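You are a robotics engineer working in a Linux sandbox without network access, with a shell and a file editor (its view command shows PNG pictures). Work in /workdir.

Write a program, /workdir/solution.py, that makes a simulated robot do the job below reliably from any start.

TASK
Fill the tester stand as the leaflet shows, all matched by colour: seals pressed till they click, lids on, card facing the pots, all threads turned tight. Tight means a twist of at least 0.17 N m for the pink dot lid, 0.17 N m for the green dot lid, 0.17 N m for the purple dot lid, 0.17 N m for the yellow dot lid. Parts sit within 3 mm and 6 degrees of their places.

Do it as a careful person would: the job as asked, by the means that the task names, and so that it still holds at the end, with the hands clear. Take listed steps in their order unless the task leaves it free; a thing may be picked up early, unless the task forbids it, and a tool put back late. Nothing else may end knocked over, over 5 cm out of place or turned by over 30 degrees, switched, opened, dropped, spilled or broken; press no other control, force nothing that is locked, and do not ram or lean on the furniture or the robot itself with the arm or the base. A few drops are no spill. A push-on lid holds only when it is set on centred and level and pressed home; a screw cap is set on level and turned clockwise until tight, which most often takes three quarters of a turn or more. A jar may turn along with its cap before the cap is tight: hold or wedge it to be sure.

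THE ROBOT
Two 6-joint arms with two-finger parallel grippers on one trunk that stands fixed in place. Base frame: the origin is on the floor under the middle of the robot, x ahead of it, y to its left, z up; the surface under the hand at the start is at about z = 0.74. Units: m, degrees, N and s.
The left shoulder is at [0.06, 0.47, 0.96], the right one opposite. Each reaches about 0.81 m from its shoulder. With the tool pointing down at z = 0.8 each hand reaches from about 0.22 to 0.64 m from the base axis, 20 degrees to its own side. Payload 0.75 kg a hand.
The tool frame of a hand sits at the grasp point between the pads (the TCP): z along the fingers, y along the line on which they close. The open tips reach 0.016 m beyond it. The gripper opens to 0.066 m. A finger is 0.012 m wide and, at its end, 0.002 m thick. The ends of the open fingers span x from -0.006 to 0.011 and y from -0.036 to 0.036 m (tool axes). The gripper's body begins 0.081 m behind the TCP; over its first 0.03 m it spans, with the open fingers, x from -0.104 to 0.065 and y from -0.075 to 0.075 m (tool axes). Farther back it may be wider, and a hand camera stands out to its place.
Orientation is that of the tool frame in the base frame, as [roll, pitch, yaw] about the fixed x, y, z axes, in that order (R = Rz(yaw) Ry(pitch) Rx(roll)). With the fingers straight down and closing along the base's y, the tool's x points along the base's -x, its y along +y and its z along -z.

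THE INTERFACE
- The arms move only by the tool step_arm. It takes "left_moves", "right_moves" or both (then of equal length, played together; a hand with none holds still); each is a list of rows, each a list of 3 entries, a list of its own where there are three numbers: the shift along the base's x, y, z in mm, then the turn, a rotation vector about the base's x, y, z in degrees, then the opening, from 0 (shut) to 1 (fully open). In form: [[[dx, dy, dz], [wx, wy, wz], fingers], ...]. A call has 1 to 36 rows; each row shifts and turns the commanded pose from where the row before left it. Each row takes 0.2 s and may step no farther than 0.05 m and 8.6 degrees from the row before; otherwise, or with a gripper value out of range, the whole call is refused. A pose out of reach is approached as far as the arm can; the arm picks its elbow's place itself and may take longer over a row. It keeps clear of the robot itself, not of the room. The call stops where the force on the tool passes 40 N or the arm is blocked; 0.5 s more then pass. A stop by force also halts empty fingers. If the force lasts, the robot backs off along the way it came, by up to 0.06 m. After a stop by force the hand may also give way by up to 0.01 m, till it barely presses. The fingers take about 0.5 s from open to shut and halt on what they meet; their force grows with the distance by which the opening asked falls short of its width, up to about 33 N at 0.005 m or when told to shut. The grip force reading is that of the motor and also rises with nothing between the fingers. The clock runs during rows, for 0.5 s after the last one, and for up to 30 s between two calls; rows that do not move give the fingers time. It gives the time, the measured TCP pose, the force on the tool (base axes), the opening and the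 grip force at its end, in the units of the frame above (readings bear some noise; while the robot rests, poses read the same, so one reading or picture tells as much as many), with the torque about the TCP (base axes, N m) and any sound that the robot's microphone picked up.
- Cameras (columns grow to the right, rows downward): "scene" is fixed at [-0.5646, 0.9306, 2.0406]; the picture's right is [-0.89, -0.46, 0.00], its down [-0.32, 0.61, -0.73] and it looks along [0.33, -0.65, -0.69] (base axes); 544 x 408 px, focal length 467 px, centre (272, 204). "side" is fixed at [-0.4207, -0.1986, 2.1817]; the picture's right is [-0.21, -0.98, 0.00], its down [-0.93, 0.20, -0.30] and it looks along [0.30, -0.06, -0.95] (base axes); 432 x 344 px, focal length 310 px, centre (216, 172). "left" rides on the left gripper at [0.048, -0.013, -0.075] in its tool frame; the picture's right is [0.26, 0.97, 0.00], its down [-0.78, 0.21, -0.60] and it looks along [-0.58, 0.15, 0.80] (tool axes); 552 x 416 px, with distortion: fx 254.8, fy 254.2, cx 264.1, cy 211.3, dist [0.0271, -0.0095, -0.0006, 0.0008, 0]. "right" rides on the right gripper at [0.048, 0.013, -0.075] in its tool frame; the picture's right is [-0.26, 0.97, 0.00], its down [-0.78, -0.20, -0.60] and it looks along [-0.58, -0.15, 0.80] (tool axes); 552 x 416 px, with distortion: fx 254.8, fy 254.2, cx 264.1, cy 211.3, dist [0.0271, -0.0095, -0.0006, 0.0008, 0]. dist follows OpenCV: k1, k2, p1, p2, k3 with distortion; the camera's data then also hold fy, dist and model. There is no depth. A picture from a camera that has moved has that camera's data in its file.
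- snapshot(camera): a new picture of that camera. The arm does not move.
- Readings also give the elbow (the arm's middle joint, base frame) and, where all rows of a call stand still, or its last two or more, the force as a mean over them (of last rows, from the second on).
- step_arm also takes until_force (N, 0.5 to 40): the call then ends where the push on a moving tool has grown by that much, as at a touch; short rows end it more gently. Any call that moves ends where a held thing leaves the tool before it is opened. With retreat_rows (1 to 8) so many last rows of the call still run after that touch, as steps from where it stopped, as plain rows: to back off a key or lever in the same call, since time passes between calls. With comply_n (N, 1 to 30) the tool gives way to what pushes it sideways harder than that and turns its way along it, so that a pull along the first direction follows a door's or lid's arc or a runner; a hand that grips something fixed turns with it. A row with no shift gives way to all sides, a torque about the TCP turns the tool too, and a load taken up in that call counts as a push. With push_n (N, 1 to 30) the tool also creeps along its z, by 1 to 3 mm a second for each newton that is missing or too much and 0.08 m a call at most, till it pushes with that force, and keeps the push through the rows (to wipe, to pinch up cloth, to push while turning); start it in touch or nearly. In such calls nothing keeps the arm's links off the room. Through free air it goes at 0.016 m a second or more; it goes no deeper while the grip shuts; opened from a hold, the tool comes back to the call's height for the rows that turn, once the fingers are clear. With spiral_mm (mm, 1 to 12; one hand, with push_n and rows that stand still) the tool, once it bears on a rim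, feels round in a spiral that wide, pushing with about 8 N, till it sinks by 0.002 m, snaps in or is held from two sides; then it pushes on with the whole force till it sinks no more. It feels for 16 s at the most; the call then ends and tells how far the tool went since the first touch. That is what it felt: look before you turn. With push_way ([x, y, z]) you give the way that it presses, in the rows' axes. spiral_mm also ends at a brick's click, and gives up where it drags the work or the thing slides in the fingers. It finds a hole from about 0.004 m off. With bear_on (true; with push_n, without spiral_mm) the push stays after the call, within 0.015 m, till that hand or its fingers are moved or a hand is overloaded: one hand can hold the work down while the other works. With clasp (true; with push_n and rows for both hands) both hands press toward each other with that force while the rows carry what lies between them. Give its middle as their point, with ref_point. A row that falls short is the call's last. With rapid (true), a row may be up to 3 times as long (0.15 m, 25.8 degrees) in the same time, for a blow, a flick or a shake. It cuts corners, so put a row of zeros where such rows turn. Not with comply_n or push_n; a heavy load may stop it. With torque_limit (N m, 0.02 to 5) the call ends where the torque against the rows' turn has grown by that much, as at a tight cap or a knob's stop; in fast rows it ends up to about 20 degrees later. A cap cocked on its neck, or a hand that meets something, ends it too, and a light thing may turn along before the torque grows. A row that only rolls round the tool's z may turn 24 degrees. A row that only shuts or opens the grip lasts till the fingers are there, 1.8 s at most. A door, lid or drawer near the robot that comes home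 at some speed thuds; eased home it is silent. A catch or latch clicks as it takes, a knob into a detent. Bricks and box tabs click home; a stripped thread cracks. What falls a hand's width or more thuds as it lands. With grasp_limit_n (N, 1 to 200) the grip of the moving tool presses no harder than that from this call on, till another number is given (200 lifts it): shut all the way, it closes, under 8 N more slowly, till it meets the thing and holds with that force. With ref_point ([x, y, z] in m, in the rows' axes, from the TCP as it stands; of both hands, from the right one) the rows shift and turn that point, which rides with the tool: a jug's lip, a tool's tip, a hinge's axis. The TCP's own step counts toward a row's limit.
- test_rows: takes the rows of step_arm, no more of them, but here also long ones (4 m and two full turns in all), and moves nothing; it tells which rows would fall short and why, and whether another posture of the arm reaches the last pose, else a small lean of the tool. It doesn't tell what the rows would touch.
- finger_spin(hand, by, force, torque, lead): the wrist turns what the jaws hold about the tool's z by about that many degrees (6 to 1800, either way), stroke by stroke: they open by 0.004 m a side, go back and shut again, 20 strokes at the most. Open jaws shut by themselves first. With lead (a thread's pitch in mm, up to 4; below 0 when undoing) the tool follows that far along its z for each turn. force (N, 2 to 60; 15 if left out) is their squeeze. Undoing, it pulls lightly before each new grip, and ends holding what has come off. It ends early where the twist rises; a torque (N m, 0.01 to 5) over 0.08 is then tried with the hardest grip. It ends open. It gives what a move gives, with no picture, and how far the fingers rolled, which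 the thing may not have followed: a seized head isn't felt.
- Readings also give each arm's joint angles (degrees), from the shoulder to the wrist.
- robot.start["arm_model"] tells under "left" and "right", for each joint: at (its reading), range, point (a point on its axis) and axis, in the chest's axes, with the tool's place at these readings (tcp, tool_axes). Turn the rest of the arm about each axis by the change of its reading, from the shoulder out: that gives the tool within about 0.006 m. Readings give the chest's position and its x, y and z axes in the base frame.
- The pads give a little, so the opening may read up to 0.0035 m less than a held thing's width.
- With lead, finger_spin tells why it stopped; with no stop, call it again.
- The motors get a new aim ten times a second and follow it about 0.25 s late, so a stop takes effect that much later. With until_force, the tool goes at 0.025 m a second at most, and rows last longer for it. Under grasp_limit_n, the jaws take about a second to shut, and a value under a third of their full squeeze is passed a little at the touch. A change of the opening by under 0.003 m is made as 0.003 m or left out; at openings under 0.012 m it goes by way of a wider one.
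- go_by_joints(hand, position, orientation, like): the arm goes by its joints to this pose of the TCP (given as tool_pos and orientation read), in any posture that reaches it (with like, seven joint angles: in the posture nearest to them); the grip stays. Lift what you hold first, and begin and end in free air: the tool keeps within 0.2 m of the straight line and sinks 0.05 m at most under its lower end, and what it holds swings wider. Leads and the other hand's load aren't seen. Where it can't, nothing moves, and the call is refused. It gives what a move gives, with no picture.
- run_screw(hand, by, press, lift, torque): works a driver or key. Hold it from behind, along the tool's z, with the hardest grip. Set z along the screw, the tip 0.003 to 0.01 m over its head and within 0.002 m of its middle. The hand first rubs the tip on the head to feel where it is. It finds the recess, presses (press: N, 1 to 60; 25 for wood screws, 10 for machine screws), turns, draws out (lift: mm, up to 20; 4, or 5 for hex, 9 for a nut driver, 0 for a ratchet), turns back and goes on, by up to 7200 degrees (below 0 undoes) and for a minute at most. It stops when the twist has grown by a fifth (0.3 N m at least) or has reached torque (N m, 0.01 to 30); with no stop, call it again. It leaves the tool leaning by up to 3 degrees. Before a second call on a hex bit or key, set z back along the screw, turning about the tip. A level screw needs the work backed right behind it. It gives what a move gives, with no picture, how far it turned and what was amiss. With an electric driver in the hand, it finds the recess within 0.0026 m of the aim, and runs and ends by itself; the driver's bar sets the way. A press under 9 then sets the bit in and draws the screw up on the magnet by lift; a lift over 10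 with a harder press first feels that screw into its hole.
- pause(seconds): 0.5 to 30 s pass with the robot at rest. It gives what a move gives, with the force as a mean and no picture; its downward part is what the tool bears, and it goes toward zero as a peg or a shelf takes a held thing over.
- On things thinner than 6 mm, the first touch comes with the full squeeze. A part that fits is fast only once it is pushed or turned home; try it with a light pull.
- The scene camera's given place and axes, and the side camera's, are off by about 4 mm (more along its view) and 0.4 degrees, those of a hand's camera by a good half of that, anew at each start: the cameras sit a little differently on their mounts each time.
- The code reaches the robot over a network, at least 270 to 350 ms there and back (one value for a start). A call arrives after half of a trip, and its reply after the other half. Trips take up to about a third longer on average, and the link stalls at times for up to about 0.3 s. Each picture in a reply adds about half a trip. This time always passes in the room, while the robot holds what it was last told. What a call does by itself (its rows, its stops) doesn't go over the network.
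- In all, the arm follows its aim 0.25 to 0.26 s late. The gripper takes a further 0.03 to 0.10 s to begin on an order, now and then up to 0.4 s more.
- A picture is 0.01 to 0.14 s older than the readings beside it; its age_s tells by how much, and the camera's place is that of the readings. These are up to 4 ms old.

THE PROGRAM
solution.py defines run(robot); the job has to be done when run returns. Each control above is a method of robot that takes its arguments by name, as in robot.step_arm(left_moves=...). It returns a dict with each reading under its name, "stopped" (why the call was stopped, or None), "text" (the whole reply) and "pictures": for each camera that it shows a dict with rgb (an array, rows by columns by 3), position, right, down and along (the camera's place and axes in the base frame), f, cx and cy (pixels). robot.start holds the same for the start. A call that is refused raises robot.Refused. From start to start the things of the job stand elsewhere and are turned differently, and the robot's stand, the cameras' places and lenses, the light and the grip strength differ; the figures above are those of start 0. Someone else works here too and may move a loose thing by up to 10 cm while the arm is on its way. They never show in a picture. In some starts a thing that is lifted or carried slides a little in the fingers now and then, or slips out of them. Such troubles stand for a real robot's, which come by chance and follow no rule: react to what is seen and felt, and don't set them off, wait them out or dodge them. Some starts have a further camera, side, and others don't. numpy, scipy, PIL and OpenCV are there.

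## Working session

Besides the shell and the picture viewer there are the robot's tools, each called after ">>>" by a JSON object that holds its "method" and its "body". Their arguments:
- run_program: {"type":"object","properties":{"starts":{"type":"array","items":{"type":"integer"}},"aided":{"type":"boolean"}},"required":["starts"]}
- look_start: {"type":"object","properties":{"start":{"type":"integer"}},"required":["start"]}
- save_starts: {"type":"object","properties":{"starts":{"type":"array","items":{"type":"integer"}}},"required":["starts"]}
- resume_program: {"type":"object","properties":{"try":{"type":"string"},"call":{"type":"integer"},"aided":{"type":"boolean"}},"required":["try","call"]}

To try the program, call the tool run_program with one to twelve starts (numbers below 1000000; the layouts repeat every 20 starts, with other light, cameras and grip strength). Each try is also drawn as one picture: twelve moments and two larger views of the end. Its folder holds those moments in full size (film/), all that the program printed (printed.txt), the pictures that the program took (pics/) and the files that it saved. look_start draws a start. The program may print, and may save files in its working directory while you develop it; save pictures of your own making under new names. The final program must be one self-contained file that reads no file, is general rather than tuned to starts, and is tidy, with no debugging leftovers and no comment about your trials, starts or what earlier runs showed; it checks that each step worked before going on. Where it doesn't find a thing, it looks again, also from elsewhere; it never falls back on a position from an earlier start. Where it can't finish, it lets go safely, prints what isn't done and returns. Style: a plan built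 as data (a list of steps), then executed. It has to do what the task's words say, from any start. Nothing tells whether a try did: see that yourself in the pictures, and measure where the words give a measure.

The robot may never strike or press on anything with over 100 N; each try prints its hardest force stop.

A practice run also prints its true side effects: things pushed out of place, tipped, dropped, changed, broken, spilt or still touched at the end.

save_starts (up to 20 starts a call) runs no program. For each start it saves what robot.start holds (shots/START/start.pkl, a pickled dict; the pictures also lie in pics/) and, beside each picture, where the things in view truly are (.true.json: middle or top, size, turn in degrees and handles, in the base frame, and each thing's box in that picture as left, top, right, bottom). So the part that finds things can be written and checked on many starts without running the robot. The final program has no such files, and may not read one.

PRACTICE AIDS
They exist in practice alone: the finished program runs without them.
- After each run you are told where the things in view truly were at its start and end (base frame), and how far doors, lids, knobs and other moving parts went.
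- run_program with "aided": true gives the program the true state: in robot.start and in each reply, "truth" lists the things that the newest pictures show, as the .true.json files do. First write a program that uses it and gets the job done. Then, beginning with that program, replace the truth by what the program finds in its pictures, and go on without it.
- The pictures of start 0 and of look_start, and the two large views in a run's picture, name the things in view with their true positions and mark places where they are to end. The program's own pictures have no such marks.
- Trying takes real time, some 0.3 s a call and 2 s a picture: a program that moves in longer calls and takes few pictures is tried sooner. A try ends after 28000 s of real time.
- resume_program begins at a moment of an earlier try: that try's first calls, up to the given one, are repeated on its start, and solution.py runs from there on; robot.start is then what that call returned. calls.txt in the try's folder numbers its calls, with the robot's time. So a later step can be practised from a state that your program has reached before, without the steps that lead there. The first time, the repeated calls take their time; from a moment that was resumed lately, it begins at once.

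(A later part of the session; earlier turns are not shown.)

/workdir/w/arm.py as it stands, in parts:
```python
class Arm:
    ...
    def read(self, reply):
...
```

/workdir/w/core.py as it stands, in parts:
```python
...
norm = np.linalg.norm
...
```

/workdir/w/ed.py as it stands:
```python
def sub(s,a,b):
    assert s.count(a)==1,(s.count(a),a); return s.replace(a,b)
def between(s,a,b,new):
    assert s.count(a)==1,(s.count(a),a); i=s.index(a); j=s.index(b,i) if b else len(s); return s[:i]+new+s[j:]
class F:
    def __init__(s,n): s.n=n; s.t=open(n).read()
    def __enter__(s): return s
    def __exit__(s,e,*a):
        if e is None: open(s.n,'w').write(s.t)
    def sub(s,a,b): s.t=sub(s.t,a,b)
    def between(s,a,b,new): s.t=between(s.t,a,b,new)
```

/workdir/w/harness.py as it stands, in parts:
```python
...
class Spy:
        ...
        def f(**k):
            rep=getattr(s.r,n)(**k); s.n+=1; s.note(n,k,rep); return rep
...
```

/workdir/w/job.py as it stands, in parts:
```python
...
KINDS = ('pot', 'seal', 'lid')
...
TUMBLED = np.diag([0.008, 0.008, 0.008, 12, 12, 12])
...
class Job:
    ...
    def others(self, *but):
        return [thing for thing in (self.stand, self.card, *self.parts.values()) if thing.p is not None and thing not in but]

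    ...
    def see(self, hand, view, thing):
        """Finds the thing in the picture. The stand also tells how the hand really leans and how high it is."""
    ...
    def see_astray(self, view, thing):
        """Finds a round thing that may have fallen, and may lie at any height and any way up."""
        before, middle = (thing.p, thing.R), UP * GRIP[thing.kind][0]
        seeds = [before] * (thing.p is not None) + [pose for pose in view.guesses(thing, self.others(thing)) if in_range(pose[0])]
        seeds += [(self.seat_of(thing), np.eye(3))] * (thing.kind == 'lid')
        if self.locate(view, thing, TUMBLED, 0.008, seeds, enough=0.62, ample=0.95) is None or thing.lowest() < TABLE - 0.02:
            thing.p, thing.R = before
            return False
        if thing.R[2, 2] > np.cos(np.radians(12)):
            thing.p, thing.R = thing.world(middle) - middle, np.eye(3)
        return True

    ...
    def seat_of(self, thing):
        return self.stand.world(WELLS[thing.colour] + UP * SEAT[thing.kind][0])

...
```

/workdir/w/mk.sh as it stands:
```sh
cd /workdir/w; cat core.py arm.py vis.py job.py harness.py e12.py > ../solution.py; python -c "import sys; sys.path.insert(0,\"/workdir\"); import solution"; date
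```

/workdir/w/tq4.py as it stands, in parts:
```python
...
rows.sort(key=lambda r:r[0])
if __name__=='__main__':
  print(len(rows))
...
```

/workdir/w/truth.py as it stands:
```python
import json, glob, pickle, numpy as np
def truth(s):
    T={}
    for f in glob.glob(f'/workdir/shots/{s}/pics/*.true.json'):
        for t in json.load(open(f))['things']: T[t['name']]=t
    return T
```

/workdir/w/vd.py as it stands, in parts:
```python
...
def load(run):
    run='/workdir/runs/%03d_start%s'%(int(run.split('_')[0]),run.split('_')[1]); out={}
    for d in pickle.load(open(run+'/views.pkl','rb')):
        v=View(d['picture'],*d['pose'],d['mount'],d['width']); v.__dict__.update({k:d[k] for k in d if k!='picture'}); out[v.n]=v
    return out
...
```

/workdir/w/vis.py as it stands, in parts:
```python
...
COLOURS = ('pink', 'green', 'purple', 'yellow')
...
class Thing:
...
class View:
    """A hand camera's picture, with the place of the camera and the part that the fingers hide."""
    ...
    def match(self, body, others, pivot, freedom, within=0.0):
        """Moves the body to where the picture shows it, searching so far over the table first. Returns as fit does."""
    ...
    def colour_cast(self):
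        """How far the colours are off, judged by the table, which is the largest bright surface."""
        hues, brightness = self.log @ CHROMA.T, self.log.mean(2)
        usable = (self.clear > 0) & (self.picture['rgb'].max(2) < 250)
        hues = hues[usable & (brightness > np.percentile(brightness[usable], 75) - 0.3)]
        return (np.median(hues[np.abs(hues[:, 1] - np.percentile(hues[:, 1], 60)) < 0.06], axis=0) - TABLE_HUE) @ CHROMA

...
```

```bash
cd /workdir/w && cat vd.py sv.py; grep -n "DROP\|TROUBLE" ../runs/038_start111/trace.txt | head -20; grep -n "DROP\|TROUBLE" ../runs/038_start104/trace.txt | head
```

```text
# offline helpers
import sys,pickle,time
exec(open('/workdir/w/core.py').read()); exec(open('/workdir/w/vis.py').read())
from truth import truth
np.set_printoptions(precision=4, suppress=True, linewidth=200)
def rpy(v): return Rotation.from_euler('xyz',v,degrees=True).as_matrix()
def camR(p): return Rotation.from_matrix(np.c_[p['right'],p['down'],p['along']]).as_matrix()
def views(run):
    L=pickle.load(open(f'/workdir/runs/{run}/log.pkl','rb')); out=[]; last={}; T={}
    for i,(tag,c,r) in enumerate(L):
        last.update({k:v for k,v in r.items() if k!='pictures'})
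        for t in r.get('truth',[]): T[t['name']]=t
        for h,p in r.get('pictures',{}).items():
            if h in('left','right') and h+'_tool_pos' in last: out.append((h,p,dict(last),dict(T),i))
    return out
H={'pot':.042,'seal':.016,'lid':.024,'card':.1,'stand':.028}
def things(T):
    out={}
    for n,t in T.items():
        w=n.split(); k=w[-1]
        if k not in H: continue
        th=Thing(k,w[0] if w[0] in COLOURS else None); th.p=np.array(t['centre'],float)-[0,0,H[k]/2]; th.R=rz(t['yaw'])
        if k=='card': th.R=th.R@turn([-t['tilt'],0,0]); th.p=np.array(t['centre'],float)-th.R[:,2]*.05
        out[th.name]=th
    return out
def calibrate(pic,h,w):
    t,R=nominal_mount(h); v=View(pic,np.zeros(3),np.eye(3),(t,R),None); pairs=finger_edges(w)
    n=v.normals(pairs); st=np.full((len(pairs),3),-.6); g=np.arange(-7,7.1,1)*1e-3
    s=v.slide(pairs[:,0],n,st,np.array([[x,y,z] for x in g for y in g for z in g[::2]]))
    m,sup=v.fit(lambda sh,sp:(pairs[:,0]+s+sh,n,st),np.zeros(3),np.eye(6)[:,:3]*.003)
    return -(s+m[:3]),sup
def overlay(v,body,others,S=2,mask=True):
    im=cv2.resize(np.ascontiguousarray(v.picture['rgb'][:,:,::-1]),None,fx=S,fy=S,interpolation=cv2.INTER_CUBIC)
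    if mask:
        for c in cv2.findContours(np.uint8(v.clear>0),cv2.RETR_LIST,cv2.CHAIN_APPROX_SIMPLE)[0]: cv2.polylines(im,[(c*S).astype(np.int32)],True,(255,255,0),1)
    P,n,st=v.edges(body,others)
    if len(P):
        f,s=v.search(P,n,st,2); px=v.pixels(P); ok=(s>.2)&(norm(f-px,axis=1)<1.3)
        for q,o in zip(px,ok): cv2.circle(im,tuple(((q+.5)*S*16-8).round().astype(int).tolist()),14,(255,0,0) if o else (0,0,255),-1,cv2.LINE_AA,4)
    return im
def sheet(ims,cols,out='/workdir/w/a.png'):
    ims=list(ims)
    while len(ims)%cols: ims.append(np.zeros_like(ims[0]))
    cv2.imwrite(out,np.vstack([np.hstack(ims[i:i+cols]) for i in range(0,len(ims),cols)]))
import glob
def load(run):
    run='/workdir/runs/%03d_start%s'%(int(run.split('_')[0]),run.split('_')[1]); out={}
    for d in pickle.load(open(run+'/views.pkl','rb')):
        v=View(d['picture'],*d['pose'],d['mount'],d['width']); v.__dict__.update({k:d[k] for k in d if k!='picture'}); out[v.n]=v
    return out
def mk(name,pose):
    w=name.split(); t=Thing(w[-1],w[0] if len(w)>1 else None); t.p,t.R=pose; return t
def show(v,S=1,mask=False):
    if not v.fits: im=cv2.resize(np.ascontiguousarray(v.picture['rgb'][:,:,::-1]),None,fx=S,fy=S)
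    else:
        name,st,en,body,eye=v.fits[-1]; v.eye,v.axes=eye; names={n for f in v.fits for n in f[3]}; T={n:mk(n,p) for n,p in en.items()}
        im=overlay(v,[T[n] for n in names if n in T] or list(T.values())[:1],[t for n,t in T.items() if n not in names],S,mask)
    cv2.putText(im,f'{v.n}{v.hand[0]}',(4,16),0,.6,(0,255,255),2); return im
from vd import *
# sv.py cols scale run:n,n,n ...
cols,S=int(sys.argv[1]),float(sys.argv[2]); ims=[]
for a in sys.argv[3:]:
    run,ns=a.split(':'); V=load(run); ims+=[show(V[int(n)],S) for n in ns.split(',')]
sheet(ims,cols)
80:[91 146s] DROP green pot 0 4 est c[306.6,252.4,784.7] t0 true c[308.0,255.0,765.0] t0
81:[91 146s] TROUBLE the left hand was stopped: injected drop
144:[165 263s] DROP yellow pot 8 20 est c[288.9,183.2,840.6] t0 true c[285.0,38.0,815.0] t0
145:[165 263s] TROUBLE the right hand was stopped: injected drop
178:[203 330s] TROUBLE the pink seal is not where it was
441:[643 1076s] DROP yellow lid 0 1 est c[271.9,-170.3,836.9] t0 true c[276.0,-180.0,803.0] t10
442:[643 1076s] TROUBLE the right hand was stopped: injected drop
460:[659 1101s] TROUBLE no hand can take the yellow lid
475:[673 1126s] TROUBLE no hand can take the yellow lid
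490:[687 1152s] TROUBLE no hand can take the yellow lid
499:[696 1170s] TROUBLE no hand can take the yellow lid
536:[723 1219s] TROUBLE the yellow lid is not where it was
78:[98 160s] DROP green pot 0 2 est c[279.3,39.0,844.2] t0 true c[277.0,38.0,773.0] t0
79:[98 160s] TROUBLE the left hand was stopped: injected drop
136:[164 264s] DROP yellow pot 9 19 est c[295.5,224.5,848.0] t0 true c[284.0,72.0,815.0] t0
137:[164 264s] TROUBLE the left hand was stopped: injected drop
458:[668 1101s] DROP yellow lid 6 15 est c[418.6,-319.4,839.0] t0 true c[366.0,-238.0,756.0] t0
459:[668 1101s] TROUBLE the right hand was stopped: injected drop
467:[677 1112s] TROUBLE no hand can take the yellow lid
475:[684 1123s] TROUBLE no hand can take the yellow lid
483:[691 1134s] TROUBLE no hand can take the yellow lid
491:[698 1146s] TROUBLE no hand can take the yellow lid
```

```bash
cd /workdir/w && cat > as1.py <<'E'
import sys,glob,pickle,copy
src=''.join(open(f).read() for f in('core.py','arm.py','vis.py','job.py'))
from vd import load,show,sheet
exec(src)
np.set_printoptions(precision=3,suppress=True)
def job_at(v):
    j=Job.__new__(Job); j.stand,j.card=Thing('stand'),Thing('card'); j.parts={(k,c):Thing(k,c) for k in KINDS for c in COLOURS}
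    name,st,en,body,eye=v.fits[0]; A={t.name:t for t in(j.stand,j.card,*j.parts.values())}
    for n,p in st.items(): A[n].p,A[n].R=p
    j.seated=[t for t in j.parts.values() if t.p is not None and norm(t.p-j.seat_of(t))<.006]
    return j,A,name
def mkv(o,cast):
    v=View(o.picture,*o.pose,o.mount,o.width,cast); v.eye,v.axes=o.fits[0][4]; return v
if __name__=='__main__':
  for a in sys.argv[1:]:
    run,lo,hi=a.split(':'); V=load(run); cast={}
    for n,o in V.items():
        cast.setdefault(o.hand,View(o.picture,*o.pose,o.mount,o.width).colour_cast())
        if int(lo)<=n<=int(hi) and o.fits and o.fits[0][0].split()[-1] in KINDS:
            j,A,name=job_at(o); t=A[name]; t.astray=True; v=mkv(o,cast[o.hand]); r=j.see(None,v,t); T=o.truth.get(name.replace(' lid',' dot lid'))
            print(run,n,name,r,(t.p+t.R[:,2]*{'pot':.021,'seal':.008,'lid':.012}[t.kind])*1e3,'t%d'%np.degrees(np.arccos(np.clip(t.R[2,2],-1,1))),'true',T['centre'],T['tilt'])
E
time python as1.py 38_111:644:700 38_104:669:700
```

```text
38_111 649 yellow lid True [ 275.931 -169.051  796.234] t19 true [0.276, -0.18, 0.803] 10
38_111 651 yellow lid True [ 273.097 -174.468  800.657] t0 true [0.276, -0.18, 0.803] 10
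38_111 654 yellow lid False [ 271.872 -169.903  756.   ] t0 true [0.276, -0.18, 0.803] 10
38_111 657 yellow lid True [ 273.816 -179.261  804.256] t0 true [0.276, -0.18, 0.803] 10
38_111 659 yellow lid False [ 271.872 -169.903  756.   ] t0 true [0.276, -0.18, 0.803] 10
38_111 664 yellow lid False [1463.938   -3.452  744.973] t0 true [0.276, -0.18, 0.803] 10
38_111 667 yellow lid False [1463.938   -3.452  744.973] t0 true [0.276, -0.18, 0.803] 10
38_111 670 yellow lid False [1463.938   -3.452  744.973] t0 true [0.276, -0.18, 0.803] 10
38_111 673 yellow lid True [1462.124  -13.522  739.39 ] t13 true [0.276, -0.18, 0.803] 10
38_111 678 yellow lid False [1462.124  -13.522  739.39 ] t13 true [0.276, -0.18, 0.803] 10
38_111 681 yellow lid False [1462.124  -13.522  739.39 ] t13 true [0.276, -0.18, 0.803] 10
38_111 684 yellow lid False [1462.124  -13.522  739.39 ] t13 true [0.276, -0.18, 0.803] 10
38_111 687 yellow lid True [1464.846  -11.818  747.91 ] t12 true [0.276, -0.18, 0.803] 10
38_111 692 yellow lid False [1464.846  -11.818  747.91 ] t12 true [0.276, -0.18, 0.803] 10
38_111 695 yellow lid False [1464.846  -11.818  747.91 ] t12 true [0.276, -0.18, 0.803] 10
38_111 698 yellow lid False [1433.753  203.459  745.027] t0 true [0.276, -0.18, 0.803] 10
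38_111 700 yellow lid False [1433.753  203.459  745.027] t0 true [0.276, -0.18, 0.803] 10
38_104 675 yellow lid True [ 360.922 -228.757  754.686] t0 true [0.366, -0.238, 0.756] 0
38_104 677 yellow lid True [ 362.042 -232.346  756.946] t0 true [0.366, -0.238, 0.756] 0
38_104 682 yellow lid True [ 363.212 -228.65   755.056] t0 true [0.366, -0.238, 0.756] 0
38_104 684 yellow lid True [ 362.267 -232.254  756.597] t0 true [0.366, -0.238, 0.756] 0
38_104 689 yellow lid True [ 362.845 -228.795  754.89 ] t0 true [0.366, -0.238, 0.756] 0
38_104 691 yellow lid True [ 362.127 -232.219  756.478] t0 true [0.366, -0.238, 0.756] 0
38_104 696 yellow lid True [ 362.321 -229.143  755.138] t0 true [0.366, -0.238, 0.756] 0
38_104 698 yellow lid True [ 362.15  -232.775  757.021] t0 true [0.366, -0.238, 0.756] 0
real	0m15.783s
user	0m13.700s
sys	0m2.302s
```

```bash
cd /workdir/w && cat > as2.py <<'E'
from as1 import *
# false positives of the seat seed
out=[]
for run in sys.argv[1:]:
    V=load(run); cast={}
    for n,o in V.items():
        cast.setdefault(o.hand,View(o.picture,*o.pose,o.mount,o.width).colour_cast())
        if o.fits and n>300 and n%3==0:
            j,A,name=job_at(o); v=mkv(o,cast[o.hand])
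            for c in COLOURS:
                t=j.parts['lid',c]
                if j.parts['seal',c] in j.seated and norm(t.p-j.seat_of(t))>.1:
                    keep=t.p,t.R; t.p,t.R=j.seat_of(t),np.eye(3); s=v.match([t],j.others(t),t.p,TUMBLED,.008)[1]; t.p,t.R=keep
                    out.append((round(s,2),run,n,c))
out.sort(reverse=True); print(len(out),out[:10])
E
time python as2.py 38_104 38_112 38_116 38_117
```

```text
150 [(np.float64(0.95), '38_104', 381, 'green'), (np.float64(0.89), '38_104', 312, 'purple'), (np.float64(0.86), '38_117', 477, 'purple'), (np.float64(0.86), '38_116', 336, 'green'), (np.float64(0.86), '38_112', 306, 'purple'), (np.float64(0.85), '38_104', 429, 'green'), (np.float64(0.84), '38_104', 534, 'purple'), (np.float64(0.83), '38_116', 336, 'purple'), (np.float64(0.83), '38_104', 486, 'purple'), (np.float64(0.83), '38_104', 303, 'green')]
real	0m18.987s
user	0m17.476s
sys	0m1.689s
```

```bash
cd /workdir/w && cat > _e.py <<'E'
from ed import *
with F('job.py') as f:
    f.sub("        seeds += [(self.seat_of(thing), np.eye(3))] * (thing.kind == 'lid')\n","")
E
python _e.py; python as1.py 38_111:644:662; sed -n 441,476p ../runs/038_start111/trace.txt | cut -c1-220
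```

```text
38_111 649 yellow lid False [ 271.872 -169.903  756.   ] t0 true [0.276, -0.18, 0.803] 10
38_111 651 yellow lid False [ 271.872 -169.903  756.   ] t0 true [0.276, -0.18, 0.803] 10
38_111 654 yellow lid False [ 271.872 -169.903  756.   ] t0 true [0.276, -0.18, 0.803] 10
38_111 657 yellow lid False [ 271.872 -169.903  756.   ] t0 true [0.276, -0.18, 0.803] 10
38_111 659 yellow lid False [ 271.872 -169.903  756.   ] t0 true [0.276, -0.18, 0.803] 10
[643 1076s] DROP yellow lid 0 1 est c[271.9,-170.3,836.9] t0 true c[276.0,-180.0,803.0] t10
[643 1076s] TROUBLE the right hand was stopped: injected drop
[645 1079s]   z 0.8350
[647 1082s] ===== 20 set_on lid yellow
[647 1082s] find yellow lid
[649 1084s]   r see yellow lid [0.0] NO
[649 1084s]   astray yellow lid False est c[271.9,-169.9,756.0] t0 true c[276.0,-180.0,803.0] t10
[649 1084s]   r see yellow lid [] NO
[651 1086s]   r see yellow lid [0.0] NO
[651 1086s]   astray yellow lid False est c[271.9,-169.9,756.0] t0 true c[276.0,-180.0,803.0] t10
[651 1086s]   r see yellow lid [] NO
[654 1092s]   l see yellow lid [0.0] NO
[654 1092s]   astray yellow lid False est c[271.9,-169.9,756.0] t0 true c[276.0,-180.0,803.0] t10
[654 1092s]   l see yellow lid [] NO
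[657 1098s]   r see yellow lid [0.0, 0.4, 0.49, 0.29, 0.25, 0.23, 0.23, 0.41] NO
[657 1098s]   astray yellow lid False est c[271.9,-169.9,756.0] t0 true c[276.0,-180.0,803.0] t10
[657 1098s]   r see yellow lid [] NO
[659 1101s]   r see yellow lid [0.0, 1.0] d[1194.3,167.1,-10.8] tilt10.3 err[1190.2,177.2,-57.8]
[659 1101s]   astray yellow lid True est c[1463.9,-3.5,745.0] t0 true c[276.0,-180.0,803.0] t10
[659 1101s] TROUBLE no hand can take the yellow lid
[661 1105s]   z 0.9999
[661 1105s] ===== 20 set_on lid yellow
[661 1105s] find yellow lid
[664 1110s]   l see yellow lid [0.0] NO
[664 1110s]   astray yellow lid False est c[1463.9,-3.5,745.0] t0 true c[276.0,-180.0,803.0] t10
[664 1110s]   l see yellow lid [] NO
[667 1116s]   r see yellow lid [0.0] NO
[667 1116s]   astray yellow lid False est c[1463.9,-3.5,745.0] t0 true c[276.0,-180.0,803.0] t10
[667 1116s]   r see yellow lid [] NO
[670 1121s]   l see yellow lid [0.0] NO
[670 1121s]   astray yellow lid False est c[1463.9,-3.5,745.0] t0 true c[276.0,-180.0,803.0] t10
[670 1121s]   l see yellow lid [] NO
[673 1126s]   r see yellow lid [1.0] d[0.3,-8.2,-5.2] tilt13.7 err[1188.2,168.4,-63.3]
[673 1126s]   astray yellow lid True est c[1462.1,-13.5,739.4] t13 true c[276.0,-180.0,803.0] t10
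[673 1126s] TROUBLE no hand can take the yellow lid
[675 1131s]   z 1.0045
```

```bash
cd /workdir/w && cat > cfg.py <<'E'
calls=1150
drops={'green pot':1,'yellow lid':1}
E
sh mk.sh; python pc.py job.py 2>&1 | tail -3
```

```text
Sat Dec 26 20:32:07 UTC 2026
17 [0.384 0.048] l0/0 l0/0 l0/0 l15/3 | r36/18 r18/4 r3/0 r0/0 | r36/19 r18/4 r0/0 r0/0 |
18 [ 0.292 -0.036] l0/0 l0/0 l6/0 l24/7 | r6/1 r0/0 r0/0 r0/0 | r6/1 r0/0 r0/0 r0/0 |
19 [0.288 0.024] l0/0 l0/0 l0/0 l9/1 | r18/5 r0/0 r0/0 r0/0 | r18/5 r0/0 r0/0 r0/0 |
```

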